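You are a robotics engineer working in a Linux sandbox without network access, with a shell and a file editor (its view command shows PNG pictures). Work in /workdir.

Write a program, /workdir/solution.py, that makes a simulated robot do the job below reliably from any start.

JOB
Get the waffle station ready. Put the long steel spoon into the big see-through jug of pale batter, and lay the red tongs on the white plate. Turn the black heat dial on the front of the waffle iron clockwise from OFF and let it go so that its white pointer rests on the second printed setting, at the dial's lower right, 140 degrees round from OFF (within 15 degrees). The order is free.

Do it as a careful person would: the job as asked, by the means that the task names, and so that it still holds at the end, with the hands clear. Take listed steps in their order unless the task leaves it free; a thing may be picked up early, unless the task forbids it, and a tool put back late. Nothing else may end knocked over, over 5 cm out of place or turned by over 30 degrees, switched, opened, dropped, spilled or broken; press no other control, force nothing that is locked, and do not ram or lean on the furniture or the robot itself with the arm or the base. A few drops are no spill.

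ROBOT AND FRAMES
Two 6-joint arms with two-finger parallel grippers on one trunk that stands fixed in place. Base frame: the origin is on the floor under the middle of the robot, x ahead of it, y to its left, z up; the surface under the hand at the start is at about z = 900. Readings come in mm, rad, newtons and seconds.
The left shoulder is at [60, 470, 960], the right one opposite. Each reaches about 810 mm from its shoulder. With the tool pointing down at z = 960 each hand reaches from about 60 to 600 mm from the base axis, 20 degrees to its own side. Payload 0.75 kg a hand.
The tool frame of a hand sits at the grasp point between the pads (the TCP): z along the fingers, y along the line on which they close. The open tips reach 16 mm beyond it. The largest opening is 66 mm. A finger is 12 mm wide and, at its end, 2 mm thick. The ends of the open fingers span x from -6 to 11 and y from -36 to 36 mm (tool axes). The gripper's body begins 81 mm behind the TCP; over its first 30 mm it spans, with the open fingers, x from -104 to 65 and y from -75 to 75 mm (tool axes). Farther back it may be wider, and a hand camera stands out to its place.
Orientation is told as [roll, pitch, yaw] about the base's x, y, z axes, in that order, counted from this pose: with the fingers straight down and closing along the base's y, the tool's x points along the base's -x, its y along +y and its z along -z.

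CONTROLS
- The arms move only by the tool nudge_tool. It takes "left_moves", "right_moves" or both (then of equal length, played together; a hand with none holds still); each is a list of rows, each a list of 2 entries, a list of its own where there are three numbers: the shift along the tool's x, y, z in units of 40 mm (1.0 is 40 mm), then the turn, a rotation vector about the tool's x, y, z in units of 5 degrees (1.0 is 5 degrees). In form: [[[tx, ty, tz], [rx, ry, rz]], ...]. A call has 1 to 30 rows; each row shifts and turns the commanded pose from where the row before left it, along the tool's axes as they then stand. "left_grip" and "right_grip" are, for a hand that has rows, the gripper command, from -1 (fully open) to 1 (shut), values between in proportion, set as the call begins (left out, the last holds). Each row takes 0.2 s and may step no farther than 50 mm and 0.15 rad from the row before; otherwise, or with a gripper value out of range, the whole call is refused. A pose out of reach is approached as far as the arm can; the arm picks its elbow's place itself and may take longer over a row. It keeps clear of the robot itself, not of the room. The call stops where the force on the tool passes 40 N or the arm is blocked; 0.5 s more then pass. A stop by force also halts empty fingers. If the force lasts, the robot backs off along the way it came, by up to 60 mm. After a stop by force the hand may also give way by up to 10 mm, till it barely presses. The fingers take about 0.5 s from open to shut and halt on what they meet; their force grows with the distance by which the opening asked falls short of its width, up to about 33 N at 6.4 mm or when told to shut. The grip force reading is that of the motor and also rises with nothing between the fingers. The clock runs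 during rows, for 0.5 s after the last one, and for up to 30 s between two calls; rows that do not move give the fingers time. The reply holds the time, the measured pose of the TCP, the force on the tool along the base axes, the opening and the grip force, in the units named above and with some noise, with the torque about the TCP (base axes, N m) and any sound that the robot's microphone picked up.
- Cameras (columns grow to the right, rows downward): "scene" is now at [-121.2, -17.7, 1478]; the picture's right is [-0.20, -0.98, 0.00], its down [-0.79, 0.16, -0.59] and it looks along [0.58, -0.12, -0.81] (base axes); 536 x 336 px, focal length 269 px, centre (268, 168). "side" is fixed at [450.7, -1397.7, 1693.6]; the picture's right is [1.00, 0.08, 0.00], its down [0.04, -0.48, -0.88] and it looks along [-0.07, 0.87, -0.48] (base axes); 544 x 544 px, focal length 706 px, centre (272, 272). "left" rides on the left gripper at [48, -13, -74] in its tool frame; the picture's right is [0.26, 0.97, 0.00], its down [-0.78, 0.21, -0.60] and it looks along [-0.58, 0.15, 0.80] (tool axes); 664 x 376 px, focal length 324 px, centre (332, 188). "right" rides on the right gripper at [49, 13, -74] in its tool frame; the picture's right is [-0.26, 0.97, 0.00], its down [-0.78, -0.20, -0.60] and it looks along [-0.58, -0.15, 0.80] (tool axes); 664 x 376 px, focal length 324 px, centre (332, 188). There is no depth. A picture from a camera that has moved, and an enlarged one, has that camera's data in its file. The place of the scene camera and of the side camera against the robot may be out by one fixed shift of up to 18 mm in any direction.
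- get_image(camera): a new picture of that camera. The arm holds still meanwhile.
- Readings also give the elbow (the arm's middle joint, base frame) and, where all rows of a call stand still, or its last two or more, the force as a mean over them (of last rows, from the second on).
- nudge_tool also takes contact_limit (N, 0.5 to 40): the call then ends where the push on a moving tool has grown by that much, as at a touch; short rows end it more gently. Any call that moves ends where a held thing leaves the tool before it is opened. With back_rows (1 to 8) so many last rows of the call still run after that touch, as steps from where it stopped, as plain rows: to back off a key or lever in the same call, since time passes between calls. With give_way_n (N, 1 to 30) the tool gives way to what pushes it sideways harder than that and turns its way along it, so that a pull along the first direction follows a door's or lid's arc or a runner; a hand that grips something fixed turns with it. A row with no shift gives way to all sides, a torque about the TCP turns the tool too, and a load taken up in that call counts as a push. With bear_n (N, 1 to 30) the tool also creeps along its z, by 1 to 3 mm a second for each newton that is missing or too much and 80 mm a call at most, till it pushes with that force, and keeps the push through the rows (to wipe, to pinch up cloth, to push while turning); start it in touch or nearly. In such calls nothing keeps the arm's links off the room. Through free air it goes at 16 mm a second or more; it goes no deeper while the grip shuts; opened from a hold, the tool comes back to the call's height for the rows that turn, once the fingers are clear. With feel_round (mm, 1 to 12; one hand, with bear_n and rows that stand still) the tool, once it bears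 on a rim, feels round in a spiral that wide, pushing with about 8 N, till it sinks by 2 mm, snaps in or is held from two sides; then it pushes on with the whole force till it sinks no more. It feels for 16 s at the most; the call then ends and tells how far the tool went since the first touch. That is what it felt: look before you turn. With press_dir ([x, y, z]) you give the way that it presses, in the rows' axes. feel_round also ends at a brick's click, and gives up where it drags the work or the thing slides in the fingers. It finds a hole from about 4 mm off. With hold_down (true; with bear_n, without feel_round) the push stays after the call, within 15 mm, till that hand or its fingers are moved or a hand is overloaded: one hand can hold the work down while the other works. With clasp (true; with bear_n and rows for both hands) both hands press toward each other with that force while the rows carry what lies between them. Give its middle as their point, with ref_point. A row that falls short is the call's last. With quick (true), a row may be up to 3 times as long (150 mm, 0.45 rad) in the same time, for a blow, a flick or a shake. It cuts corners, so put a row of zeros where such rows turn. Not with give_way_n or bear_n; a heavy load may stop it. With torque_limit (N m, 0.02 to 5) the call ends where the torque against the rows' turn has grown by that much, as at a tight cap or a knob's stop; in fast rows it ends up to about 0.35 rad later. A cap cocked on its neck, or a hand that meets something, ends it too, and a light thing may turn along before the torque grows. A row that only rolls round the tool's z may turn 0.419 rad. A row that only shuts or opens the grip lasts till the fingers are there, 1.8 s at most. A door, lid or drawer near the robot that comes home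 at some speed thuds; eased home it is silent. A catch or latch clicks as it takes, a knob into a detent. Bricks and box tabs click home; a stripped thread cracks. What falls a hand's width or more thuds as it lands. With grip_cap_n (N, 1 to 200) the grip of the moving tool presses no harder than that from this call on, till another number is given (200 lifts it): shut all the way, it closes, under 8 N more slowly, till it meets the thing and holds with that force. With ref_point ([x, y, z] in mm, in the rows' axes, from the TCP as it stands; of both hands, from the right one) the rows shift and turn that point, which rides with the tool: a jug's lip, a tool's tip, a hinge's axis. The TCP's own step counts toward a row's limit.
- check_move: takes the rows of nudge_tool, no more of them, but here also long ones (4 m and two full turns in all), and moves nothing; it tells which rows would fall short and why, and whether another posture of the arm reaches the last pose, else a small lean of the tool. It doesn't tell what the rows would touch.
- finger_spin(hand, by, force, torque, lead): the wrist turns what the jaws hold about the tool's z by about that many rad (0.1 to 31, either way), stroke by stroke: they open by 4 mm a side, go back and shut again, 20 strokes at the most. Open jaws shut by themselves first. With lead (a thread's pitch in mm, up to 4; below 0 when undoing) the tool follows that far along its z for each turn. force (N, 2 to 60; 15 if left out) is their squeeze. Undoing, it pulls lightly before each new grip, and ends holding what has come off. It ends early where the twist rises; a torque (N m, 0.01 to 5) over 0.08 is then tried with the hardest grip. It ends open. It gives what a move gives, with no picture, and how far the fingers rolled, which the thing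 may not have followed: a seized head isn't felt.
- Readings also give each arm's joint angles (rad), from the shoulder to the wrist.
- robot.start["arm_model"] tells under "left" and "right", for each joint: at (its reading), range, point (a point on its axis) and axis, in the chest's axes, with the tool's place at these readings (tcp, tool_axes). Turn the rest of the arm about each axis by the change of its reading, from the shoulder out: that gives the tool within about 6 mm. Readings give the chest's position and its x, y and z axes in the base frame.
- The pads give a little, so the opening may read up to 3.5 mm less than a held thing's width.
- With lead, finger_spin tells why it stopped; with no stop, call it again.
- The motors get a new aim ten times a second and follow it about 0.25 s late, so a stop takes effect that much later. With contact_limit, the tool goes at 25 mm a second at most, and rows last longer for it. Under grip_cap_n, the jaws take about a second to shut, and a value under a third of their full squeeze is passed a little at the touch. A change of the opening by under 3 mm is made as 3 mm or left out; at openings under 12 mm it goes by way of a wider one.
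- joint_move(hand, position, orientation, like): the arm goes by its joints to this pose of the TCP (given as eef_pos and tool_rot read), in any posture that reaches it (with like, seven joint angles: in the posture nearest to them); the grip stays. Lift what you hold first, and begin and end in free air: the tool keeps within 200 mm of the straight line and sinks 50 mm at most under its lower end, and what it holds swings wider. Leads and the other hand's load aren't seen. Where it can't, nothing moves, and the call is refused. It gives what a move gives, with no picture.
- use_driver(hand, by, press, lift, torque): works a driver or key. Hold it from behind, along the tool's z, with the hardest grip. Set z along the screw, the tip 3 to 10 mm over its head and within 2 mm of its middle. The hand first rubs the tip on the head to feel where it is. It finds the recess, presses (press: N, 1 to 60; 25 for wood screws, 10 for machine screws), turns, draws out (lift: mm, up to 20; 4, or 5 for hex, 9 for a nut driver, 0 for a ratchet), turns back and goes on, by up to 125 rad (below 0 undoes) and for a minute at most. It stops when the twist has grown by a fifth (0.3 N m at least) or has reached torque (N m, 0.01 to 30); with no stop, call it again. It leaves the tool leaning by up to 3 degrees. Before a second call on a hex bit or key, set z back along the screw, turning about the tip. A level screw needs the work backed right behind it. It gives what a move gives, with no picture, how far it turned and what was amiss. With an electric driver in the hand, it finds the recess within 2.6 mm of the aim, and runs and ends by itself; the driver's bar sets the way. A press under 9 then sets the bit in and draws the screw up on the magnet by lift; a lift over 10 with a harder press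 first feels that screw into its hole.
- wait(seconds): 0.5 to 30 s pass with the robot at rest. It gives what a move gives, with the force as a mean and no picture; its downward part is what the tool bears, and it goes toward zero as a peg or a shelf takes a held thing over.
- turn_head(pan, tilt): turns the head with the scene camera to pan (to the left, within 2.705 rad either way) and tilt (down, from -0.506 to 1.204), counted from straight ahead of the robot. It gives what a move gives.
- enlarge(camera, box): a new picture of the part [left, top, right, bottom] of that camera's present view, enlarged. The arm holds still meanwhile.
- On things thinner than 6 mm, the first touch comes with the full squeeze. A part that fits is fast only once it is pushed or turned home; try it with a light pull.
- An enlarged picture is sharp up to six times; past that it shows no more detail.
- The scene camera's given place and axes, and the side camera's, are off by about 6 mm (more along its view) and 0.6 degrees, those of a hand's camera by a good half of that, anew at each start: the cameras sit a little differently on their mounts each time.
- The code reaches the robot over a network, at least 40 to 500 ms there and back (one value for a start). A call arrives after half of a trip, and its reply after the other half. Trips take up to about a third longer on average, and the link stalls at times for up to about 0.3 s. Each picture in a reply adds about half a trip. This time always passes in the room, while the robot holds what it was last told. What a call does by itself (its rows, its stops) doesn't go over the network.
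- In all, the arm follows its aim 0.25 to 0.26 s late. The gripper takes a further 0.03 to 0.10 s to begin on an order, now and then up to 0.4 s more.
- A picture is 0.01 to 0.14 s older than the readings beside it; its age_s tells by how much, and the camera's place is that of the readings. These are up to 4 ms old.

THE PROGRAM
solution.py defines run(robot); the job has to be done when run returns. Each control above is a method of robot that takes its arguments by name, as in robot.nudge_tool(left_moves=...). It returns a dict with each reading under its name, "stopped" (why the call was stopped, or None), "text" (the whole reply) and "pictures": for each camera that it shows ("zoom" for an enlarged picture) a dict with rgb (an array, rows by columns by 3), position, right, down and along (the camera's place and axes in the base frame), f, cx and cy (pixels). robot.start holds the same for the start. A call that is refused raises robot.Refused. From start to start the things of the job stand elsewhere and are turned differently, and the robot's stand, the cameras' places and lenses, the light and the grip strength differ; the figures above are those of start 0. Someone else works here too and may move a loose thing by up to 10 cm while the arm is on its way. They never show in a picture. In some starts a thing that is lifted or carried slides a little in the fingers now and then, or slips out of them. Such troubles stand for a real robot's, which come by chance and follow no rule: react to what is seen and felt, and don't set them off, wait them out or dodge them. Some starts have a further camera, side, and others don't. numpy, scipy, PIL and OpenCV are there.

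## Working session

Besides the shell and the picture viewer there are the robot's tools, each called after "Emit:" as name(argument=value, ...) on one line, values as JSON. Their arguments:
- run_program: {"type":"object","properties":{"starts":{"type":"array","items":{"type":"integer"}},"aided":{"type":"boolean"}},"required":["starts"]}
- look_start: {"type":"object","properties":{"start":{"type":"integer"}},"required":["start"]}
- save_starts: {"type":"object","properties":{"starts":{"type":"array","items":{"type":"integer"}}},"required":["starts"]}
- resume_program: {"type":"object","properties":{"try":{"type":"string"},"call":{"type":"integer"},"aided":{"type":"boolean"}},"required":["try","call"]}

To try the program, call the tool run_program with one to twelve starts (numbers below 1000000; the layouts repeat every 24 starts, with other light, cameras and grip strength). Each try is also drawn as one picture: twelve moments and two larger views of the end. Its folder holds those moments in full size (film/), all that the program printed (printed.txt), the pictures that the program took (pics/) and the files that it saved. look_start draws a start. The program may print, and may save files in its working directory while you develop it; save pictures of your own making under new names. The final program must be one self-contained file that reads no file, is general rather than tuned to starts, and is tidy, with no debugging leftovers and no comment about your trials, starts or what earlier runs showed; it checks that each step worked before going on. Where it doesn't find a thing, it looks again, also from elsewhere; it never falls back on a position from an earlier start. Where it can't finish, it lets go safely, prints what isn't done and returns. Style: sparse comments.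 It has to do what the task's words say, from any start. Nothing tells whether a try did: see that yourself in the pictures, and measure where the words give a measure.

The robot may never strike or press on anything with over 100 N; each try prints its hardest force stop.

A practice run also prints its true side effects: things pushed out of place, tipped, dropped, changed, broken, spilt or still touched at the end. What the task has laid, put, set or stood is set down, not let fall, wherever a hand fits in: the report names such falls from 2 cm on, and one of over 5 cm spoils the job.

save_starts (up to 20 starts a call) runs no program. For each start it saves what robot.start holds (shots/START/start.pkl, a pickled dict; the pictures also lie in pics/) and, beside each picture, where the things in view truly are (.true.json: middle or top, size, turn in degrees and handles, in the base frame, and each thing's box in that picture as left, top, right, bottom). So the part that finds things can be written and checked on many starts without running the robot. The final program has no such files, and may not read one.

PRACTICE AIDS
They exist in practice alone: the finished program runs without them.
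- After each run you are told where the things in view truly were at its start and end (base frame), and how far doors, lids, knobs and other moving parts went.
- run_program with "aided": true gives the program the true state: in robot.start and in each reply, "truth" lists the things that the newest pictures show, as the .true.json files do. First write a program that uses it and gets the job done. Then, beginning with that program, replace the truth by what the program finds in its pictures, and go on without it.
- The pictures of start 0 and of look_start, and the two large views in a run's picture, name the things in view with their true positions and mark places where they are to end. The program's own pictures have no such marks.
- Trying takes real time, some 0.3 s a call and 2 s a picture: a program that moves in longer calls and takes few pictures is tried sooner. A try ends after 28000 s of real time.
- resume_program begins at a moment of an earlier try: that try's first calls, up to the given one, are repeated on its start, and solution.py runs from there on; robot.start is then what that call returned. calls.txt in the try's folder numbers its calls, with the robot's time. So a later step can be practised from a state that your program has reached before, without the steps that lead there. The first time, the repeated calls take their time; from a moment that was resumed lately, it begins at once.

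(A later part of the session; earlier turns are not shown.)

View /workdir/v/a.png

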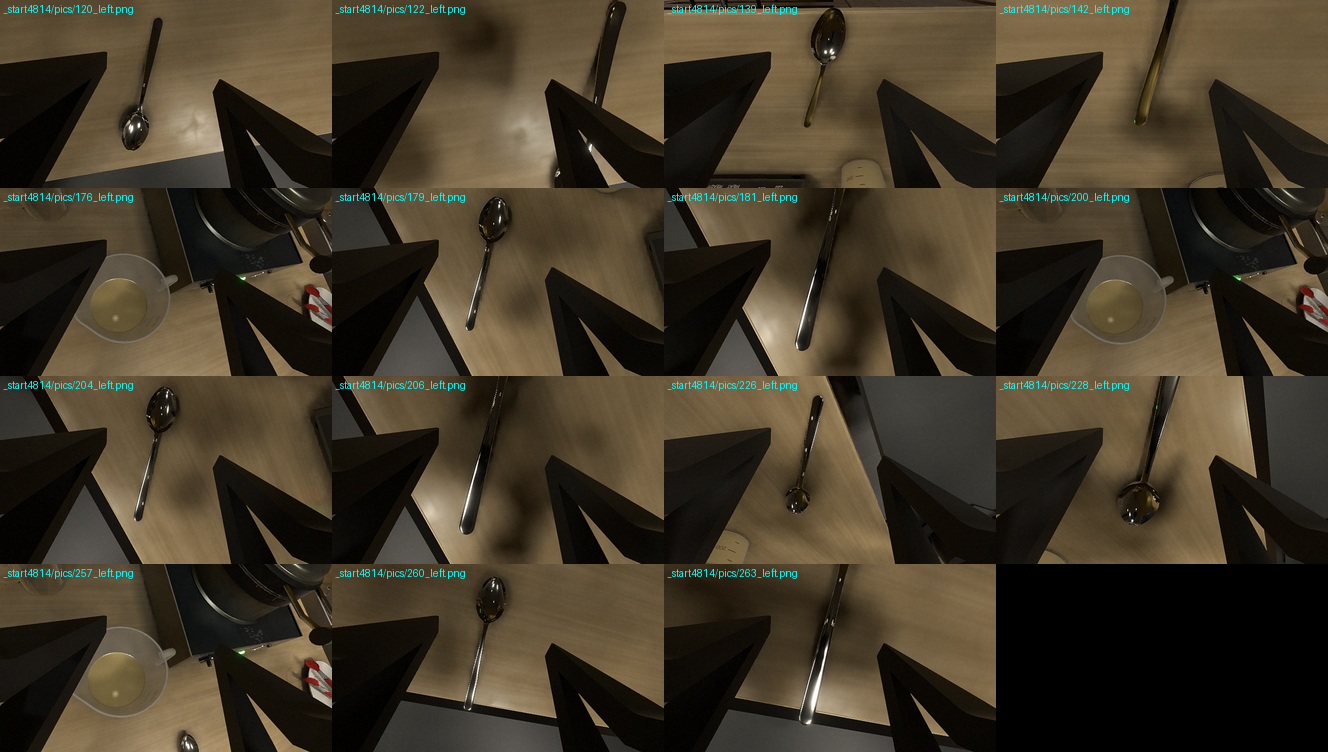

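```bash
cd /workdir && md5sum solution.py final_039.py && wc -l solution.py && sed -n 1,460p solution.py
```

```text
86d001f76451c50c21f09a1654e06f75  solution.py
86d001f76451c50c21f09a1654e06f75  final_039.py
1335 solution.py
"""Waffle station: spoon into the batter jug, tongs onto the plate, heat dial to its second setting.

Lengths are in mm and angles in rad. A pose is a 4 x 4 matrix in the base frame.
"""
import itertools
from collections import Counter, namedtuple
from contextlib import suppress

import cv2
import numpy as np
from numpy.linalg import inv, norm
from scipy.optimize import least_squares
from scipy.spatial.transform import Rotation

DEG = np.pi / 180
X, Y, Z = np.eye(3)
DOWN = np.diag([-1.0, 1.0, -1.0])
COUNTER = 900.0

# The things, in their own frames.
SPOON_PROFILE = np.array([  # along, half width, height
    [-94, 0, 2], [-92, 4, 2], [-86, 6, 2], [-65, 6, 2], [-50, 5.3, 4], [-30, 4.5, 7.5], [0, 3.5, 12],
    [25, 2.8, 15], [32, 3, 15], [38, 11, 15], [48, 17.5, 14], [62, 19.5, 12], [76, 17, 11], [88, 10, 11],
    [94, 0, 11]])
SPOON_HOLD, SPOON_SHAFT = np.array([-24, 0, 8.4]), np.array([0.989, 0, 0.148])
TONGS_SLEEVE, TONGS_BLADE, TONGS_BALANCE = (-109, 35), (79, 135), 6
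PLATE_RADIUS, PLATE_HEIGHT = 99.3, 19
JUG_FOOT, JUG_MOUTH, JUG_HEIGHT, JUG_HANDLE, JUG_FLOOR, BATTER = 42.5, 53.3, 144, 88, 6, 62
PANEL_WORDS = [  # text, right of the dial, above it, width, height
    ("OFF", 0, 32.3, 15.2, 6.0), ("160", 29.3, 11.0, 14.5, 6.8), ("190", 20.0, -24.7, 14.7, 6.8),
    ("220", -15.7, -27.9, 15.0, 6.8), ("HEAT", 80.7, -28.9, 25.0, 6.8), ("READY", 118.9, -28.9, 30.4, 6.8),
    ("WAFFLE", 77.1, 8.9, 23.9, 4.7), ("BAKER", 101.3, 8.9, 19.9, 4.7), ("DONE", 202.6, 22.5, 24.7, 6.6),
    ("HOT", 177.7, -26.9, 25.0, 8.8), ("PLATES", 216.8, -26.9, 45.7, 8.8)]
DIAL_HEIGHT, DIAL_SETBACK = 64, 319  # above the counter and behind its front edge
RING_RADIUS, RING_FRONT, FIN_HOLD, FIN_FRONT = 19.4, 5, 17.3, 21.2
POINTER = (1.2, 14.6)
DIAL_GOAL = 140 * DEG

# What the arms keep clear of: boxes (low, high) and a radius by which their sides are rounded out.
SOLIDS = {
    "spoon": [((-95, -15, 0), (95, 15, 18), 5)],
    "tongs": [((-145, -30, 0), (135, 30, 30), 5)],
    "plate": [((0, 0, 0), (0, 0, PLATE_HEIGHT), PLATE_RADIUS)],
    "jug": [((0, 0, 0), (0, 0, JUG_HEIGHT), JUG_HANDLE)],
    "dial": [((0, -272, -64), (400, 50, 48), 0),  # the iron's body
             ((50, -210, 0), (400, 15, 216), 0),  # its lid
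             ((-25, -165, 111), (60, -35, 171), 0),  # the lid's handle
             ((55, 570, -64), (400, 900, 450), 0),  # the blender
             ((150, -900, -64), (400, 900, 900), 0)]}  # what stands along the wall

# The hand, in the tool frame.
TIP = np.array([3.0, 0.0, 16.0])
FINGER_OUTLINE = np.array([[14.3, 45.2, -14], [8.0, 32.7, 16], [-1.9, 32.4, 15.3], [-11.9, 35.05, -14]])
HAND_BOXES = [((-25, -45, -81), (31, 45, -50)), ((-25, -75, -104), (25, 75, -81)),
              ((25, -30, -95), (65, 30, -72)), ((-108, -22, -140), (-25, 22, -95)),
              ((-30, -30, -220), (30, 30, -104))]
FINGER_BOX = ((-6, -36, -20), (11, 36, 16))
FULL_GAP, EMPTY_GAP = 66.0, 0.5
STILL = [[0, 0, 0], [0, 0, 0]]

# The arm. Its joints are: swing, lean, elbow, forearm roll, wrist bend, hand roll.
SHOULDER = np.array([60.0, 470.0, 960.0])
UPPER_ARM, FOREARM, WRIST, FOREARM_RADIUS = 305.9, 300.0, 199.7, 35
JOINT_LOW = np.array([-2.95, -1.5, 0.15, -2.95, 0.15, -2.95])
JOINT_HIGH = np.array([2.95, 1.4, 2.6, 2.95, 2.18, 2.95])
JOINT_COMFORT = np.array([0.2, 0.2, 0.3, 0.2, 0.15, 0.15])
JOINT_PLAY = np.array([0.3, 2.45, 1.0, 0.2, 0.35, 0.2]) * DEG  # with the wrist 500 mm out


class Trouble(Exception):
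    """A step did not work out."""


# ---------------------------------------------------------------- geometry

def turn(vector):
    return Rotation.from_rotvec(vector).as_matrix()


def pose(place=(0, 0, 0), axes=np.eye(3)):
    """One pose, or a stack of them."""
    result = np.zeros(np.broadcast_shapes(np.shape(place)[:-1], np.shape(axes)[:-2]) + (4, 4))
    result[..., :3, :3], result[..., :3, 3], result[..., 3, 3] = axes, place, 1
    return result


def lying(x, y, yaw=0.0, z=COUNTER):
    return pose([x, y, z], turn(yaw * Z))


def at(frame, points):
    points = np.asarray(points, float)
    if points.ndim == 1:
        return frame[..., :3, :3] @ points + frame[..., :3, 3]
    return points @ np.swapaxes(frame[..., :3, :3], -1, -2) + frame[..., None, :3, 3]


def shifted(frame, shift):
    return pose(shift) @ frame


def swung(angle, point, axis=Y):
    return pose(point, turn(angle * axis)) @ pose(-point)


def turn_of(frame):
    return Rotation.from_matrix(frame[..., :3, :3]).as_rotvec()


def apart(a, b):
    return norm((a - b)[..., :3, 3], axis=-1)


def unit(vector):
    return vector / norm(vector, axis=-1, keepdims=True)


def grid(*ranges):
    return np.stack(np.meshgrid(*ranges, indexing="ij"), -1).reshape(-1, len(ranges))


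def box_points(low, high):
    return grid(*(np.linspace(a, b, int((b - a) // 60) + 2) for a, b in zip(low, high)))


def circle(centres, radius, height, angles):
    offsets = np.stack(np.broadcast_arrays(radius * np.cos(angles), radius * np.sin(angles), height), -1)
    return centres[:, None] + offsets


def distance(points, solids):
    """How far each point is from the nearest solid; below zero inside one."""
    nearest = np.full(points.shape[:-1], np.inf)
    for frame, low, high, radius in solids:
        local = at(inv(frame), points)
        x, y, z = np.moveaxis(np.maximum(low - local, local - high), -1, 0)
        nearest = np.minimum(nearest, beyond_corner(beyond_corner(x, y) - radius, z))
    return nearest


def beyond_corner(a, b):
    return np.hypot(np.maximum(a, 0), np.maximum(b, 0)) + np.minimum(np.maximum(a, b), 0)


def best_of(score, options):
    values = np.concatenate([score(options[i:i + 2000]) for i in range(0, len(options), 2000)])
    return options[np.argmax(values)], values.max()


def climb(score, start, steps, rounds=3):
    """Pattern search with shrinking steps."""
    pattern = grid(*[np.array([0, -1, 1, -2, 2]) * step for step in steps])
    for k in range(rounds):
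        start, value = best_of(score, start + pattern * 0.5 ** k)
    return start, value


def adjust(score, frame, shifts, turns=(), rounds=3):
    """The best pose near a given one, searched in steps of these shifts and turns (base axes)."""
    steps = np.array([np.r_[shift, 0, 0, 0] for shift in shifts] + [np.r_[0, 0, 0, spin] for spin in turns])

    def moved(amounts):
        twist = amounts @ steps
        return pose(frame[:3, 3] + twist[..., :3], turn(twist[..., 3:]) @ frame[:3, :3])

    return moved(climb(lambda p: score(moved(p)), np.zeros(len(steps)), np.ones(len(steps)), rounds)[0])


# ---------------------------------------------------------------- seeing

class View:
    """A picture with its camera. Pixels that are hidden or out of the picture sample as NaN."""

    def __init__(self, picture, doubt=0.6 * DEG):
        self.doubt = doubt  # how far the camera's axes may be off
        self.rgb = np.asarray(picture["rgb"], np.float32)
        self.origin = np.array(picture["position"], float)
        self.axes = np.array([picture["right"], picture["down"], picture["along"]], float)
        self.f = picture["f"]
        self.centre = np.array([picture["cx"], picture["cy"]]) - 0.5
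        self.hidden = np.zeros(self.rgb.shape[:2], bool)

    def pixels(self, points):
        local = (points - self.origin) @ self.axes.T
        return self.centre + self.f * local[..., :2] / np.maximum(local[..., 2:], 1.0)

    def scale(self, point):
        return self.f / norm(point - self.origin)

    def ray(self, point):
        return unit(point - self.origin)

    def axes_at(self, point):
        """Two directions across the line of sight to a point and the one along it."""
        ray = self.ray(point)
        sideways = unit(np.cross(ray, Z))
        return np.array([sideways, np.cross(ray, sideways), ray])

    def level(self, frame, z, point):
        """The pose slid to height z along the line of sight to one of its points."""
        ray = self.ray(at(frame, point))
        return shifted(frame, ray * (z - frame[2, 3]) / ray[2])

    def channel(self, weights, blur=0.8):
        logs = np.log(cv2.GaussianBlur(self.rgb, (0, 0), max(blur, 0.5)) + 6)
        return np.where(self.hidden, np.nan, logs @ np.float32(weights)).astype(np.float32)

    def sample(self, image, points):
        return lookup(image, self.pixels(points))

    def across(self, image, curve, reach):
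        """Samples on the left and on the right of a curve, as one walks along it in the picture."""
        pixels = self.pixels(curve)
        ahead = np.gradient(pixels, axis=-2)
        left = ahead[..., ::-1] * [reach, -reach] / (norm(ahead, axis=-1, keepdims=True) + 1e-9)
        return lookup(image, pixels + left), lookup(image, pixels - left)


def lookup(image, pixels):
    flat = np.clip(pixels, -9, 9999).astype(np.float32).reshape(-1, pixels.shape[-2], 2)
    values = cv2.remap(image, flat, None, cv2.INTER_LINEAR, borderValue=np.nan)
    return values.reshape(pixels.shape[:-1])


def votes(contrast, clear):
    return np.nan_to_num(np.tanh(contrast / clear)).mean(-1)


def camera_offset(view, tool):
    """Where the hand's camera truly sits, in tool axes from its given place, by the open fingers' edges."""
    image = view.channel([0.5, 0.5, 0])
    edges = [(at(tool, np.linspace(a, b, 14)[1:-1] * [1, side, 1]), side)
             for side in (-1, 1) for a, b in zip(FINGER_OUTLINE, FINGER_OUTLINE[1:])]

    def score(offsets, reach):
        total = 0
        for edge, side in edges:
            left, right = view.across(image, edge - (offsets @ tool[:3, :3].T)[:, None], reach)
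            total += votes(side * (right - left), 0.6)
        return total / len(edges)

    offset, _ = best_of(lambda p: score(p, 4), grid(*[np.arange(-12, 12.1, 1.2)] * 3))
    offset, _ = climb(lambda p: score(p, 2), offset, [0.6] * 3, 2)
    offset, _ = climb(lambda p: score(p, 0.7), offset, [0.3] * 3)
    return offset, score(offset[None], 3)[0]


def hide_fingers(view, tool, gap):
    back, front, heel, lower = FINGER_OUTLINE - [0, (FULL_GAP - gap) / 2, 0]
    outline = np.array([front + 2.4 * (back - front), front, heel, heel + 2.4 * (lower - heel)])
    corners = np.vstack([outline, np.c_[outline[:, 0], np.full(4, gap / 2), outline[:, 2]]])
    mask = np.zeros(view.hidden.shape, np.uint8)
    for side in (-1, 1):
        cv2.fillPoly(mask, [cv2.convexHull(view.pixels(at(tool, corners * [1, side, 1])).astype(np.int32))], 1)
    view.hidden = cv2.dilate(mask, np.ones((11, 11), np.uint8)) > 0


def floor_plan(middle, span, cell=2.0):
    steps = np.arange(-span, span + 0.1, cell)
    return middle + grid(steps, steps, [0]).reshape(len(steps), len(steps), 3)


def sweep(plan, evidence, parts, middle, span, heading):
    """Likely poses of a shape on a floor plan; each part is a pair of inner and outer points.

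    Where the heading is known, parts that are out of view may get the benefit of the doubt.
    """
    allowed = (np.abs(plan - middle)[..., :2] <= span).all(-1)
    cell = plan[1, 0, 0] - plan[0, 0, 0]
    half = int(max(np.abs(outer[:, :2]).max() for _, outer in parts) * 1.1 / cell) + 2
    unseen = np.float32(np.isnan(evidence))
    evidence = cv2.GaussianBlur(np.nan_to_num(evidence), (0, 0), 0.8)

    def best_place(yaw, benefit):
        total = allowed.astype(np.float32)
        for part in parts:
            kernel = np.zeros((2 * half + 1,) * 2, np.float32)
            for points, sign in zip(part, (1, -1)):
                index = np.rint(at(lying(0, 0, yaw), points)[:, :2] / cell).astype(int) + half
                np.add.at(kernel, tuple(index.T), sign / len(points))
            response = cv2.filter2D(evidence, -1, kernel, borderType=cv2.BORDER_CONSTANT)
            if benefit:
                response += benefit * cv2.filter2D(unseen, -1, np.maximum(kernel, 0))
            total *= np.maximum(response, 0) + 0.05
        peak = np.unravel_index(np.argmax(total), total.shape)
        return total[peak], *plan[peak][:2], yaw

    def likeliest(yaws, benefit, count):
        found = sorted((best_place(yaw, benefit) for yaw in yaws), reverse=True)
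        return [lying(*entry[1:], middle[2]) for entry in found[:count]]

    if heading is None:
        return likeliest(np.arange(0, 360, 4) * DEG, 0, 5)
    yaws = heading + np.arange(-12, 13, 3) * DEG
    return [lying(*middle[:2], heading, middle[2]), *likeliest(yaws, 0, 3), *likeliest(yaws, 0.5, 4)]


def spoon_edge(margin, first=-94, last=94):
    """Points round the spoon's outline, that much outside it."""
    along, width, height = SPOON_PROFILE.T
    length = np.r_[0, np.cumsum(np.hypot(np.diff(along), np.diff(width)))]
    stations = np.r_[0.5:9:1.0, 10:length[-1]:4.0]
    side = np.stack([np.interp(stations, length, v) for v in (along, width, height)], -1)
    normal = np.cross(Z, np.gradient(side, axis=0))
    keep = (side[:, 0] >= first) & (side[:, 0] <= last)
    side = (side + margin * normal / norm(normal, axis=1, keepdims=True))[keep]
    return np.vstack([side, side * [1, -1, 1]])


def spoon_contrast(view, near):
    """A function that gives the contrast along the outline of a spoon at each of some poses."""
    image = view.channel([0.25, 0.15, 0.6], 0.5 * view.scale(near))

    def contrast(frames, margin):
        outer, inner = (view.sample(image, at(frames, spoon_edge(m))) for m in (margin, -margin))
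        return np.maximum(outer - inner, 0.5 * (inner - outer))

    return contrast


def fit_spoon(view, frame, depth=8.0):
    """The spoon's pose near a guess, how well it fits and which share of the outline is in view."""
    contrast = spoon_contrast(view, frame[:3, 3])
    ray = depth * view.ray(frame[:3, 3])
    frame = adjust(lambda f: votes(contrast(f, 3), 0.5), frame, [3 * X, 3 * Y, ray], [2.5 * DEG * Z], 2)
    frame = adjust(lambda f: votes(contrast(f, 1.5), 0.6), frame, [X, Y, ray / 2], [0.7 * DEG * Z])
    final = contrast(frame, 2.5)
    seen = np.isfinite(final).mean()
    return frame, votes(final, 0.3) / max(seen, 0.1), seen


def find_spoon(view, middle, span, heading=None):
    plan = floor_plan(middle + 9 * Z, span + 110)
    tone = view.sample(view.channel([0.25, 0.15, 0.6], 0.8 * view.scale(middle)), plan)
    if np.isfinite(tone).sum() < 2000:
        return None, 0
    filled = np.uint8(np.nan_to_num(tone, nan=np.nanmedian(tone)) * 45)
    darker = cv2.medianBlur(filled, 41) / np.float32(45) - tone
    evidence = np.clip(np.maximum(darker, -0.7 * darker) / 0.4, 0, 1) * (1 - view.sample(redness(view), plan))
    parts = [(spoon_edge(-3, -84, 28), spoon_edge(6, -84, 28)), (spoon_edge(-4, 36), spoon_edge(6, 36))]
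    fits = [fit_spoon(view, guess) for guess in sweep(plan, evidence, parts, middle, span, heading)]
    return max(((frame, fit * min(1, seen / 0.7)) for frame, fit, seen in fits), key=lambda found: found[1])


def redness(view, blur=0.8):
    excess = view.channel([1, -1.4, 0.4], 0.7)
    red = np.clip((excess - 0.35) / 0.25, 0, 1)
    spread = cv2.GaussianBlur(np.nan_to_num(red), (0, 0), max(blur, 0.5))
    return np.where(view.hidden, np.nan, spread).astype(np.float32)


def tongs_arms(along, outward=0.0):
    side = np.stack([along, 19.6 + 0.104 * along + outward, along * 0 + 15], -1)
    return np.vstack([side, side * [1, -1, 1]])


def fit_tongs(view, frame, depth=8.0):
    """The tongs' pose near a guess, how well it fits and which share of the red parts is in view."""
    scale, ray = view.scale(frame[:3, 3]), view.ray(frame[:3, 3])
    soft, sharp = redness(view, 4 * scale), redness(view, 1.2 * scale)
    ends, inward = np.r_[TONGS_SLEEVE, TONGS_BLADE], np.array([1, -1, 1, -1])
    red = tongs_arms(np.r_[np.linspace(*TONGS_SLEEVE, 14), np.linspace(*TONGS_BLADE, 6), ends + 3 * inward])
    bare = tongs_arms(np.r_[(ends - 5 * inward)[1:], (ends - 10 * inward)[1:]])

    def score(frames):
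        hits, misses = (view.sample(soft, at(frames, points)) for points in (red, bare))
        return np.nan_to_num(hits, nan=0.4).sum(-1) - np.nan_to_num(misses, nan=0.1).sum(-1)

    frame = adjust(score, frame, [4 * X, 4 * Y, depth * ray], [2.5 * DEG * Z], 4)
    final = view.sample(sharp, at(frame, red))
    seen = np.isfinite(final).mean()
    return frame, np.mean(final > 0.3) / max(seen, 0.1), seen


def find_tongs(view, middle, span, heading=None):
    plan = floor_plan(middle + 15 * Z, span + 150)
    sleeve, blade = np.linspace(*TONGS_SLEEVE, 30), np.linspace(*TONGS_BLADE, 12)
    parts = [(tongs_arms(sleeve), tongs_arms(sleeve, 18)),
             (tongs_arms(blade), np.vstack([tongs_arms(blade, 22), tongs_arms(blade, -28)]))]
    evidence = view.sample(redness(view, 2 * view.scale(middle)), plan)
    if np.nansum(evidence) < 50:
        return None, 0
    fits = [fit_tongs(view, guess) for guess in sweep(plan, evidence, parts, middle, span, heading)]
    return max(((frame, fit * min(1, seen / 0.5)) for frame, fit, seen in fits), key=lambda found: found[1])


def held_tongs(view, near):
    """A function that tells how well shut tongs fit at each of some poses."""
    red = redness(view, 5 * view.scale(near))
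    along = np.r_[np.linspace(-104, 30, 12), np.linspace(85, 128, 6), 47, 57, 67, 148]
    points = np.stack([along, 0 * along, 0 * along + 15], -1)
    weights = np.r_[np.ones(18), -np.ones(4)] / 30
    return lambda frames: np.nan_to_num(view.sample(red, at(frames, points))) @ weights


def held_spoon(view, near):
    """A function that tells how well the picture's edges follow the spoon's neck and bowl at each of some poses."""
    scale = view.scale(near)
    images = [view.channel(weights, 0.6 * scale) * scale / 8 for weights in ([0.4, 0.4, 0.2], [0.35, 0.15, -0.5])]
    grain = sum((cv2.Sobel(image, -1, 1, 0) + 1j * cv2.Sobel(image, -1, 0, 1)) ** 2 for image in images)
    grain /= np.abs(grain) + 0.05 ** 2
    real, imag = (cv2.GaussianBlur(np.float32(part), (0, 0), scale) for part in (grain.real, grain.imag))
    edges = np.array(np.split(spoon_edge(0, -5), 2))
    rolls = [swung(roll * DEG, SPOON_HOLD, SPOON_SHAFT) for roll in (0, -90, 90)]  # it may turn flat to the pads

    def score(frames):
        pixels = view.pixels(at(frames[:, None], edges))
        wanted = (unit(np.gradient(pixels, axis=-2)) @ [1j, -1]) ** 2
        return np.nan_to_num(lookup(real, pixels) * wanted.real + lookup(imag, pixels) * wanted.imag).mean((1, 2))

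    return lambda frames: np.max([score(frames @ roll) for roll in rolls], 0)


def fit_swing(view, frame, pinch, held, swings, assumed):
    """By which of these angles a held thing has swung about the pinch; as assumed unless another shows clearly."""
    score, steps = held(view, frame[:3, 3]), np.arange(-18, 18.1, 2.25)
    shifts = grid(steps, steps, [0]) @ view.axes_at(frame[:3, 3])
    fits = np.array([(score(shifted(frame @ swung(swing, pinch), shifts)) - norm(shifts, axis=1) / 500).max()
                     for swing in swings])
    clear = fits.max() > max(0.36, fits[np.abs(swings - assumed) < 7 * DEG].max() + 0.08)
    return swings[np.argmax(fits)] if clear else assumed


def find_plate(view, middle, span):
    image = view.channel([-0.3, 0, 1.3])
    angles = np.linspace(0, 2 * np.pi, 60, endpoint=False)

    def contrast(frames, margin):
        inner, outer = (view.sample(image, circle(frames[:, :3, 3], PLATE_RADIUS + m, PLATE_HEIGHT, angles))
                        for m in (-margin, margin))
        return inner - outer

    frame, _ = best_of(lambda f: votes(contrast(f, 8), 0.4), pose(floor_plan(middle, span, 6).reshape(-1, 3)))
    ray = view.ray(frame[:3, 3])
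    frame = adjust(lambda f: votes(contrast(f, 5), 0.6), frame, [4 * X, 4 * Y, 10 * ray], rounds=1)
    frame = adjust(lambda f: votes(contrast(f, 2), 1.0), frame, [2 * X, 2 * Y, 8 * ray], rounds=4)
    final = contrast(frame[None], 4)[0]
    return frame, votes(final, 0.3) / max(np.isfinite(final).mean(), 0.3)


def find_jug(view, middle, span):
    """The jug by its rim, the batter's edges and, unless it is seen from above, its walls and foot."""
    scale = view.scale(middle + BATTER * Z)
    blue, bright, yellow = (view.channel(w, 0.9 * scale) for w in ([0, 0.3, 0.7], [0.5, 0.5, 0], [0.5, 0.5, -1]))
    from_above = view.ray(middle)[2] < -0.93

    def ring(feet, height, angles, inset=0.0):
        return circle(feet, JUG_FOOT + (JUG_MOUTH - JUG_FOOT) * height / JUG_HEIGHT - inset, height, angles)

    def score(frames, reach):
        def step(image, curve, clear):
            inner, outer = view.across(image, curve, reach * scale)
            return votes(inner - outer, clear)

        feet = frames[:, :3, 3]
        toward = np.arctan2(view.origin[1] - feet[:, 1], view.origin[0] - feet[:, 0])[:, None]
        near, around = toward + np.linspace(-70, 70, 14) * DEG, toward + np.arange(0, 360, 10) * DEG
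        rim = ring(feet, JUG_HEIGHT, around)
        inner, outer = view.across(blue, rim, 1.3 * reach * scale)
        total = 2 * votes(view.sample(blue, rim) - 0.5 * (inner + outer) - 0.25 * np.abs(inner - outer), 0.05)
```

```bash
cd /workdir && sed -n 460,900p solution.py
```

```text
        total = 2 * votes(view.sample(blue, rim) - 0.5 * (inner + outer) - 0.25 * np.abs(inner - outer), 0.05)
        if from_above:
            return (0.5 * total - step(yellow, rim, 0.1) + step(yellow, ring(feet, BATTER, around, 1.5), 0.1)) / 3
        total += step(bright, ring(feet, BATTER, near + np.pi, 1.5), 0.08)
        total += step(-yellow, ring(feet, BATTER, near, 1.5), 0.05) + step(bright, ring(feet, 4, near, 1), 0.1)
        for side in (-1, 1):
            wall = ring(feet, np.linspace(0.45, 0.95, 10) * JUG_HEIGHT, toward + side * 87 * DEG)
            total += 0.5 * side * step(blue, wall, 0.08)
        return total / 6

    places = floor_plan(middle, span, 3).reshape(-1, 3)
    if from_above:
        places = np.vstack([places + rise * Z for rise in (-24, -8, 8, 24)])
    frame, _ = best_of(lambda f: score(f, 3), pose(places))
    frame = adjust(lambda f: score(f, 2.2), frame, [1.5 * X, 1.5 * Y, 8 * view.ray(frame[:3, 3])], rounds=4)
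    return frame, score(frame[None], 2.2)[0]


def shaft_in_jug(view, jug):
    """How clearly a dark shaft runs from the batter up past the rim."""
    scale = view.scale(jug[:3, 3])
    image = view.channel([0.3, 0.4, 0.3], scale)
    share = np.linspace(0.1, 1.15, 16)[:, None]

    def score(params):
        low = np.c_[params[:, :2], np.full(len(params), BATTER)][:, None]
        high = circle(np.zeros((1, 3)), JUG_MOUTH - 4, JUG_HEIGHT, params[:, 2:])
        shaft = at(jug, low + share * (high - low))
        return votes(np.minimum(*view.across(image, shaft, 8 * scale)) - view.sample(image, shaft), 0.3)

    places = np.arange(-30, 31, 4.0)
    params, _ = best_of(score, grid(places, places, np.arange(0, 360, 4) * DEG))
    return climb(score, params, [1, 1, DEG])[1]


def lettering(text, width, height, cell):
    canvas = np.zeros((120, 90 * len(text)), np.uint8)
    cv2.putText(canvas, text, (10, 100), cv2.FONT_HERSHEY_SIMPLEX, 3, 255, 12)
    left, top, w, h = cv2.boundingRect(canvas)
    size = (round(width / cell), round(height / cell))
    return cv2.resize(canvas[top:top + h, left:left + w], size, interpolation=cv2.INTER_AREA) / np.float32(255)


def panel_patch(view, image, dial, right, up, size, cell):
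    """The picture laid flat on the iron's front, round a point given from the dial's axis."""
    rows, cols = ((np.arange(n) - (n - 1) / 2) * cell for n in size)
    local = grid([0], up - rows, -right - cols)[:, [0, 2, 1]].reshape(*size, 3)
    patch = view.sample(image, at(dial, local))
    known = np.isfinite(patch)
    patch = np.where(known, patch, np.median(patch[known]) if known.any() else 0).astype(np.float32)
    stroke = np.ones((int(4 / cell) | 1,) * 2, np.uint8)
    return np.minimum(cv2.morphologyEx(patch, cv2.MORPH_TOPHAT, stroke), 1.2) * known


def match(patch, template, blur):
    """How far right and up of the patch's middle the template fits best, in cells, and how well."""
    patch, template = (cv2.GaussianBlur(np.float32(a), (0, 0), blur) for a in (patch, template))
    patch[::2, ::2] += 0.05  # keeps blank areas from matching
    result = cv2.matchTemplate(patch, template, cv2.TM_CCOEFF_NORMED)
    _, quality, _, (col, row) = cv2.minMaxLoc(result)
    return col - (result.shape[1] - 1) / 2, (result.shape[0] - 1) / 2 - row, quality


def rough_dials(view, image, middle, span):
    """Where the dial with its settings fits best, and where that with the words beside it does."""
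    layout = np.zeros((81, 181), np.float32)
    for text, right, up, width, height in PANEL_WORDS[:6]:
        word = lettering(text, width, height, 1.0)
        row, col = round(40.5 - up - len(word) / 2), round(40.5 + right - word.shape[1] / 2)
        layout[row:row + len(word), col:col + word.shape[1]] = word
    layout[11:20, 106:174], layout[30:34, 106:174] = 0.35, 0.3  # the maker's name and the line under it
    ray = view.ray(middle)
    cv2.circle(layout, np.rint(40 + 8 * ray[1:] / ray[0]).astype(int).tolist(), 20, 1.0)  # the knob's shiny edge
    rolls = np.array([0, -5, 5]) * DEG if view.doubt > DEG else [0]
    for template, roll in itertools.product((layout[:, :81], layout), rolls):
        width, found = template.shape[1], []
        for depth in np.arange(-span, span, 0.04 * norm(middle - view.origin)):
            guess = pose(middle + depth * X, turn(roll * X))
            patch = panel_patch(view, image, guess, (width - 81) / 2, 0, (161, width + 2 * span), 1.0)
            right, up, quality = match(patch - cv2.blur(patch, (61, 1)), template, 1.8)
            found.append((quality, guess @ pose([0, -right, up])))
        yield max(found, key=lambda entry: entry[0])[1]


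def fit_dial(view, image, start):
    dial, cell = start, 0.25
    for slack in (7, 3, 1.5):
        model, pixels = [], []
        for text, right, up, width, height in PANEL_WORDS:
            word = np.pad(lettering(text, width, height, cell), 8)
            size = tuple(n + 2 * int(slack / cell) for n in word.shape)
            dx, dy, quality = match(panel_patch(view, image, dial, right, up, size, cell), word, 2.5)
            spot = np.array([0, -right - dx * cell, up + dy * cell])
            corners = at(dial, spot + 0.35 * grid([0], [-width, width], [-height, height]))
            if quality > 0.62 and np.isfinite(view.sample(image, corners)).all():
                model.append([0, -right, up])
                pixels.append(view.pixels(at(dial, spot)))
        if len(model) < 3:
            return None, 0
        noise = 0.3 * view.scale(dial[:3, 3])

        def misfit(v):
            seen = view.pixels(at(start @ pose(v[:3], turn(v[3:])), model))
            return np.r_[(seen - pixels).ravel() / noise, v[3:] / view.doubt]

        fit = least_squares(misfit, np.zeros(6), loss="soft_l1", x_scale=[1, 1, 1, DEG, DEG, DEG])
        dial = start @ pose(fit.x[:3], turn(fit.x[3:]))
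    return dial, np.sum(norm(fit.fun[:-3].reshape(-1, 2), axis=1) < 3) / len(PANEL_WORDS)


def find_dial(view, middle, span):
    """The dial's pose (x into the panel, z to OFF) from the words that are printed round it."""
    image = view.channel([0.4, 0.6, 0], 0.25 * view.scale(middle))
    return max((fit_dial(view, image, start) for start in rough_dials(view, image, middle, span)),
               key=lambda found: found[1])


def dial_face(spots, out):
    """Points that far out from the panel, from complex numbers: up + right * 1j."""
    return np.stack([np.full(spots.shape, -out), -spots.imag, spots.real], -1)


def fit_knob(view, dial, pointer):
    """The dial's pose from close by, by its white pointer and the bright ring round its skirt, or None."""
    scale, axes = view.scale(dial[:3, 3]), view.axes_at(dial[:3, 3])
    soft, sharp = (view.channel([0.3, 0.4, 0.3], blur * scale) for blur in (0.8, 0.35))
    around, along = np.exp(1j * np.arange(0, 360, 8) * DEG), np.exp(1j * pointer)
    radii = np.linspace(*POINTER, 9)

    def parts(frames, image):
        def tone(spots, out):
            return view.sample(image, at(frames, dial_face(spots, out)))

        outer, ring, inner = (tone((RING_RADIUS + step) * around, RING_FRONT) for step in (2, 0, -2))
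        left, line, right = (tone((radii + 1j * step) * along, FIN_FRONT) for step in (-2.6, 0, 2.6))
        ends = line[:, [0, -1]] - tone(np.add(POINTER, [-2.5, 2.5]) * along, FIN_FRONT)
        return (votes(ring - 0.7 * inner - 0.3 * outer, 1.2), votes(line - np.maximum(left, right), 1.5),
                0.5 * votes(ends, 1.5))

    steps = np.arange(-15, 15.1, 0.75)
    dial, _ = best_of(lambda f: sum(parts(f, soft)), shifted(dial, grid(steps, steps, [-8, -4, 0, 4, 8]) @ axes))
    dial = adjust(lambda f: sum(parts(f, sharp)), dial, axes * [[0.4], [0.4], [1.5]])
    ring_fit, line_fit, _ = parts(dial[None], sharp)
    return dial if ring_fit[0] > 0.1 and line_fit[0] > 0.3 else None


def read_dial(view, dial):
    """The pointer's angle clockwise from OFF, or None."""
    image = view.channel([0.3, 0.4, 0.3], 0.4 * view.scale(dial[:3, 3]))
    radii = np.linspace(1, 15, 10)

    def line(params, along, aside):
        spot = (along + 1j * aside) * np.exp(1j * params[:, :1]) + params[:, 1:2] + 1j * params[:, 2:3]
        return view.sample(image, at(dial, dial_face(spot, FIN_FRONT)))

    def score(params):
        middle = line(params, radii, 0)
        ridge = middle - np.maximum(line(params, radii, 2.6), line(params, radii, -2.6))
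        return votes(ridge, 1.5) + 0.3 * votes(middle - line(params, -4 - 0.7 * radii, 0), 1.5)

    offsets = np.arange(-3, 3.1, 0.75)
    params, _ = best_of(score, grid(np.arange(-30, 240, 3) * DEG, offsets, offsets))
    params, quality = climb(score, params, [1.5 * DEG, 0.3, 0.3])
    return params[0] if quality > 0.35 else None


# The finder, the least quality that counts from afar and from a hand, the height at rest, the middle, the size.
Kind = namedtuple("Kind", "find least least_near height middle radius")
KINDS = {
    "dial": Kind(find_dial, 0.35, 0.26, COUNTER + DIAL_HEIGHT, -100 * Y, 190),
    "plate": Kind(find_plate, 0.7, 0.65, COUNTER, PLATE_HEIGHT * Z, 200),
    "jug": Kind(find_jug, 0.4, 0.3, COUNTER, 100 * Z, 200),
    "tongs": Kind(find_tongs, 0.78, 0.6, COUNTER, 15 * Z, 240),
    "spoon": Kind(find_spoon, 0.72, 0.55, COUNTER, 9 * Z, 190)}


# ---------------------------------------------------------------- moving

HAND_POINTS = np.vstack([box_points(*box) for box in HAND_BOXES])
FINGER_POINTS = box_points(*FINGER_BOX)
OUTLINES = {name: box_points(*SOLIDS[name][0][:2]) for name in ("tongs", "spoon")}


def about(axis, angles):
    return turn(np.multiply.outer(angles, axis))


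class Arm:
    """One arm. Its readings are off from what the head camera sees by about `offset`."""

    def __init__(self, robot, name):
        self.robot, self.name = robot, name
        side = 1 if name == "left" else -1
        self.shoulder = SHOULDER * [1, side, 1]
        self.rest = pose([240, 560 * side, 1170], DOWN)
        self.offset, self.slack = np.zeros(3), 0
        self.load, self.grip = None, None
        self.note(robot.start)
        self.camera_shift, self.camera_trust = np.zeros(3), 0.5
        self.first_view, self.first_tool = self.view(robot.start), self.tool

    def note(self, reply):
        axes = Rotation.from_euler("xyz", reply[self.name + "_tool_rot"]).as_matrix() @ DOWN
        self.tool = pose(reply[self.name + "_eef_pos"], axes)
        self.joints = self.solve(self.tool)
        self.gap = reply[self.name + "_finger_gap"]

    def calibrate(self, picture):
        shift, trust = camera_offset(View(picture), self.tool)
        if trust > self.camera_trust:
            self.camera_shift, self.camera_trust = shift, trust

    def view(self, reply=None):
        picture = (reply or self.robot.get_image(camera=self.name))["pictures"][self.name]
        if self.camera_trust < 0.8 and self.gap > FULL_GAP - 1:
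            self.calibrate(picture)
        view = View(picture, 4 * DEG)
        view.origin += self.tool[:3, :3] @ self.camera_shift
        hide_fingers(view, self.tool, self.gap)
        return view

    def sees(self, tools, points):
        """Which of the points the hand's camera would see from each pose."""
        view = self.first_view
        return np.isfinite(view.sample(view.channel(X), at(self.first_tool @ inv(tools), points)))

    def wrist(self, tool):
        return at(tool, -WRIST * Z) - self.shoulder

    def solve(self, tool):
        wrist = self.wrist(tool)
        cosine = (norm(wrist, axis=-1) ** 2 - UPPER_ARM ** 2 - FOREARM ** 2) / (2 * UPPER_ARM * FOREARM)
        swing, elbow = np.arctan2(wrist[..., 1], wrist[..., 0]), np.arccos(np.clip(cosine, -1, 1))
        lean = (np.arctan2(norm(wrist[..., :2], axis=-1), wrist[..., 2])
                - np.arctan2(FOREARM * np.sin(elbow), UPPER_ARM + FOREARM * np.cos(elbow)))
        hand = about(Y, -lean - elbow) @ about(Z, -swing) @ tool[..., :3, :3]
        return np.stack([swing, lean, elbow, np.arctan2(hand[..., 1, 2], hand[..., 0, 2]),
                         np.arccos(np.clip(hand[..., 2, 2], -1, 1)),
                         np.arctan2(hand[..., 2, 1], -hand[..., 2, 0])], -1)

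    def forearm(self, joints):
        swing, lean, elbow = joints.T[:3]
        upper = pose(self.shoulder, about(Z, swing) @ about(Y, lean))
        return upper @ pose(UPPER_ARM * Z, about(Y, elbow)) @ pose(FOREARM * Z)

    def forward(self, joints):
        roll, bend, spin = joints.T[3:]
        return self.forearm(joints) @ pose(axes=about(Z, roll) @ about(Y, bend) @ about(Z, spin)) @ pose(WRIST * Z)

    def clearance(self, joints, solids, points=HAND_POINTS):
        hand = distance(at(self.forward(joints), points) - self.offset, solids)
        forearm = distance(at(self.forearm(joints), -np.outer(np.arange(0, 301, 60), Z)) - self.offset, solids)
        return np.minimum(hand.min(-1), forearm.min(-1) - FOREARM_RADIUS)

    def ease(self, tools, solids):
        """For poses as the head camera has them: 1 where reach and room are ample, 0 or less where they fail."""
        tools = shifted(tools, self.offset)
        joints = self.solve(tools)
        ranges = (np.minimum(joints - JOINT_LOW, JOINT_HIGH - joints) / JOINT_COMFORT).min(-1)
        stretch = (UPPER_ARM + FOREARM - 10 - norm(self.wrist(tools), axis=-1)) / 35
        return np.minimum(np.min([ranges, stretch, (self.clearance(joints, solids) - 5) / 30], 0), 1)

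    def send(self, rows, **options):
        reply = self.robot.nudge_tool(**{self.name + "_moves": rows}, **options)
        self.note(reply)
        if reply["stopped"]:
            self.slack = 0
        if self.load and self.gap < EMPTY_GAP:
            lost, self.load = self.load, None
            raise Trouble(f"the {lost} slipped out of the fingers")
        return reply["stopped"]

    def move(self, path, stride=30):
        """Go through joint positions. Friction gives each joint some play, which is taken up before each leg."""
        aims, slack = [self.joints - self.slack], self.slack
        for start, end in zip([self.joints, *path], path):
            play = JOINT_PLAY * [1, norm(self.wrist(self.forward(end))[:2]) / 500, 1, 1, 1, 1]
            slack = slack + np.minimum(np.abs(end - start) / (0.3 * DEG), 1) * ((end < start) * play - slack)
            aims += [start - slack, end - slack]
        rows = []
        for start, end in zip(aims, aims[1:]):
            for count in itertools.count(1):
                tools = self.forward(np.linspace(start, end, count + 1))
                steps = inv(tools[:-1]) @ tools[1:]
                if norm(steps[:, :3, 3], axis=1).max() < stride and norm(turn_of(steps), axis=1).max() < 0.13:
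                    break
            rows += np.stack([steps[:, :3, 3] / 40, turn_of(steps) / (5 * DEG)], 1).tolist()
        for first in range(0, len(rows), 30):
            stopped = self.send(rows[first:first + 30])
            if stopped:
                raise Trouble(f"the {self.name} arm was stopped: {stopped}")
        self.slack = slack + np.clip((self.joints - path[-1]) / 2, -0.2 * DEG, 0.2 * DEG)

    def line(self, goal, leeway=0.08):
        count = int(apart(goal, self.tool) // 40) + 1
        share = np.arange(1, count + 1)[:, None] / count
        step = inv(self.tool) @ goal
        path = self.solve(self.tool @ pose(share * step[:3, 3], turn(share * turn_of(step))))
        if np.any(path < JOINT_LOW - leeway) or np.any(path > JOINT_HIGH + leeway):
            raise Trouble(f"the {self.name} arm does not reach there")
        return path

    def reach(self, goal, within, stride=20):
        """A straight move, repeated till the readings agree within so much along x, y and z."""
        for _ in range(4):
            self.move(self.line(goal), stride)
            if norm((goal - self.tool)[:3, 3] / within) < 1:
                break

    def touch(self, expected, way, beyond):
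        """Creep on till the tool rests on something; tells how far short of the expected pose it ends."""
        short = (expected - self.tool)[:3, 3] @ way
        for count in range(60):
            self.send([STILL] * 4, bear_n=5, press_dir=(way @ self.tool[:3, :3]).tolist())
            before, short = short, (expected - self.tool)[:3, 3] @ way
            if short < -beyond or count and before - short < 1:
                break
        self.slack = 0
        return short

    def travel(self, goal, solids, edge=0):
        """A long move, drawn up and in as far as the things on the way demand. A load stays behind the edge."""
        ends = np.array([self.tool, goal])
        wrists = self.wrist(ends)
        points = np.vstack([HAND_POINTS, FINGER_POINTS])
        if self.load:
            points = np.vstack([points, at(inv(self.grip), OUTLINES[self.load])])
        toward_start = (self.tool - goal)[:3, 3] * [1, 1, 0]
        detours, routes = [[]] + [[shifted(goal, share * toward_start)] for share in (0.4, 0.7, 1)], []
        for height, radius in itertools.product((0, 290, 350, 410, 470), (600, 480, 400, 320)):
            up = np.maximum(wrists[:, 2:], height)
            out = np.minimum(norm(wrists[:, :2], axis=1, keepdims=True), radius)
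            out = np.minimum(out, np.sqrt(np.maximum(595 ** 2 - up ** 2, 100 ** 2)))
            via = shifted(ends, np.c_[unit(wrists[:, :2]) * out, up] - wrists)
            detours += [via[:1], via[1:], via]
        for middle in detours:
            path = self.solve(np.array([self.tool, *middle, goal]))
            path[1:-1] = np.clip(path[1:-1], JOINT_LOW, JOINT_HIGH)
            dense = np.vstack([np.linspace(a, b, int(np.abs(a - b).max() / 0.1) + 6) for a, b in zip(path, path[1:])])
            tips = self.forward(dense)[:, :3, 3]
            room = self.clearance(dense, solids, points)
            gone = np.r_[0, np.cumsum(norm(np.diff(tips, axis=0), axis=1))]
            wanted = np.minimum(50, np.minimum(room[0] + 0.2 * gone, room[-1] + 0.1 * (gone[-1] - gone)))
            cost = 30 * (wanted - room).max() + gone[-1] + 10 * len(middle)
            if self.load:
                exposure = np.maximum(edge + 80 + 0.3 * (tips[:, 2] - COUNTER) - tips[:, 0], 0)
                cost += exposure[1:] @ np.diff(gone) / 50
            routes.append((cost + 20 * np.abs(np.diff(path, axis=0)).sum(), room.min(), path[1:]))
        _, room, path = min(routes, key=lambda route: route[0])
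        self.move(path, 30 if self.load else 40)

    def back_off(self, shift):
        self.move(self.line(shifted(self.tool, shift), 0.2), 12)

    def roll(self, angle, pivot):
        """Roll the tool about a line through the pivot. A stop by force eases the strain, so it goes on."""
        goal = self.joints[5] + angle
        for _ in range(3):
            angle = goal - self.joints[5]
            count = int(abs(angle) / 0.12) + 1
            aim = self.solve(self.tool @ swung(angle, pivot, Z))
            if not self.send([[[0, 0, 0], [0, 0, angle / count / (5 * DEG)]]] * count, ref_point=pivot.tolist()):
                self.slack += self.joints - aim
                return
            if self.gap < EMPTY_GAP:
                return

    def open_to(self, gap):
        self.load = None
        self.send([STILL] * 2, **{self.name + "_grip": 1 - 2 * min(gap, FULL_GAP) / FULL_GAP})

    def shut(self, force, widest):
        for _ in range(3):
            if not self.send([STILL] * 6, grip_cap_n=force, **{self.name + "_grip": 1}):
                break
        if not EMPTY_GAP < self.gap < widest:
            raise Trouble("the fingers found no proper hold")


# ---------------------------------------------------------------- the job

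TILES = [(x, y) for y in (0, 340, -340) for x in (340, 570)]
TONGS_RAISED = 14
PINCH = TIP - 3.5 * Z
TRIES = 6
TASKS = {"tongs": "tongs on the plate", "dial": "dial on its second setting", "spoon": "spoon in the jug"}

# How a thing is fitted from close by, the least quality there, how it is fitted in the hand, how far it may swing,
# the height for the last look, the opening to come down with, the squeeze, and the widest hold that counts.
Handling = namedtuple("Handling", "fit least held swings hover opening squeeze widest")
HANDLING = {"tongs": Handling(fit_tongs, 0.74, held_tongs, np.arange(-80, 81, 2) * DEG, 48, FULL_GAP, 200, 24),
            "spoon": Handling(fit_spoon, 0.55, held_spoon, np.arange(-20, 91, 2) * DEG, 36, 32, 22, 15)}


def grip_on(along, tilt, flipped, height, cant=0):
    """The tool's pose on a lying thing, in its frame: the fingers close across it and point ahead by tilt."""
    axes = turn(cant * DEG * X) @ turn(-tilt * DEG * Y) @ turn(flipped * np.pi * Z) @ DOWN
    return pose([along, 0, height], axes) @ pose(-TIP)


# Ways to hold each thing: the pose, what speaks against it, and whether the thing can go to its goal so.
GRIPS = {
    "tongs": [(grip_on(TONGS_BALANCE + off, tilt, flipped, 4 + abs(cant) / 2.5, cant),
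               abs(tilt) / 150 + abs(off) / 110 + abs(cant) / 40, cant == 0 and abs(off) < 30)
              for off in (0, 22, -25, -55, -85) for tilt in (0, -15, 15, -30, 30) for cant in (0, -15, 15)
              for flipped in (0, 1)],
    "spoon": [(grip_on(SPOON_HOLD[0], 33, flipped, 2), 0.25 * (1 - flipped), True) for flipped in (0, 1)]
             + [(grip_on(along, tilt, flipped, height, cant), abs(tilt) / 150 + abs(cant) / 70, False)
                for along, height, cant in ((-10, 1, 0), (8, 7, -22), (8, 7, 22))
                for tilt in (0, -25, 25) for flipped in (0, 1)]}


def lookout(tool):
    """The pose from which the hand's camera overlooks a place of work."""
    return shifted(tool @ pose([70, 0, -50]), 60 * Z)


def upright_spoon(tip, lean):
    """The spoon with its bowl's tip at a point and its handle leaning toward x."""
    return pose(tip, turn((90 + lean) * DEG * Y) @ turn(np.pi * X)) @ pose(-SPOON_PROFILE[-1])


SPOON_LEANS = np.array([23, 17, 11, 4])  # less lean gives more reach, but less room at the rim
SPOON_IN_JUG = np.array([upright_spoon([30 - 2.3 * lean, 0, JUG_FLOOR], lean) for lean in SPOON_LEANS])
SPOON_LIFT = inv(SPOON_IN_JUG[0]) @ upright_spoon([0, 0, JUG_HEIGHT + 35], 0)


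def dial_grip(dial, yaw, pitch, angle):
    """The tool's pose with the fingertips on the dial's fin when that stands at the angle."""
    ahead = turn(yaw * DEG * Z) @ turn(pitch * DEG * Y) @ X
    across = unit(np.cross(about(X, angle) @ Z, ahead))
    axes = np.stack(np.broadcast_arrays(np.cross(across, ahead), across, ahead), -1)
    return dial @ pose(-FIN_HOLD * X, axes) @ pose(-PINCH)


class Scene:
    """What the head camera knows of the things."""

    def __init__(self, robot):
        self.robot = robot
        self.cameras = {name: View(picture) for name, picture in robot.start["pictures"].items()}
```

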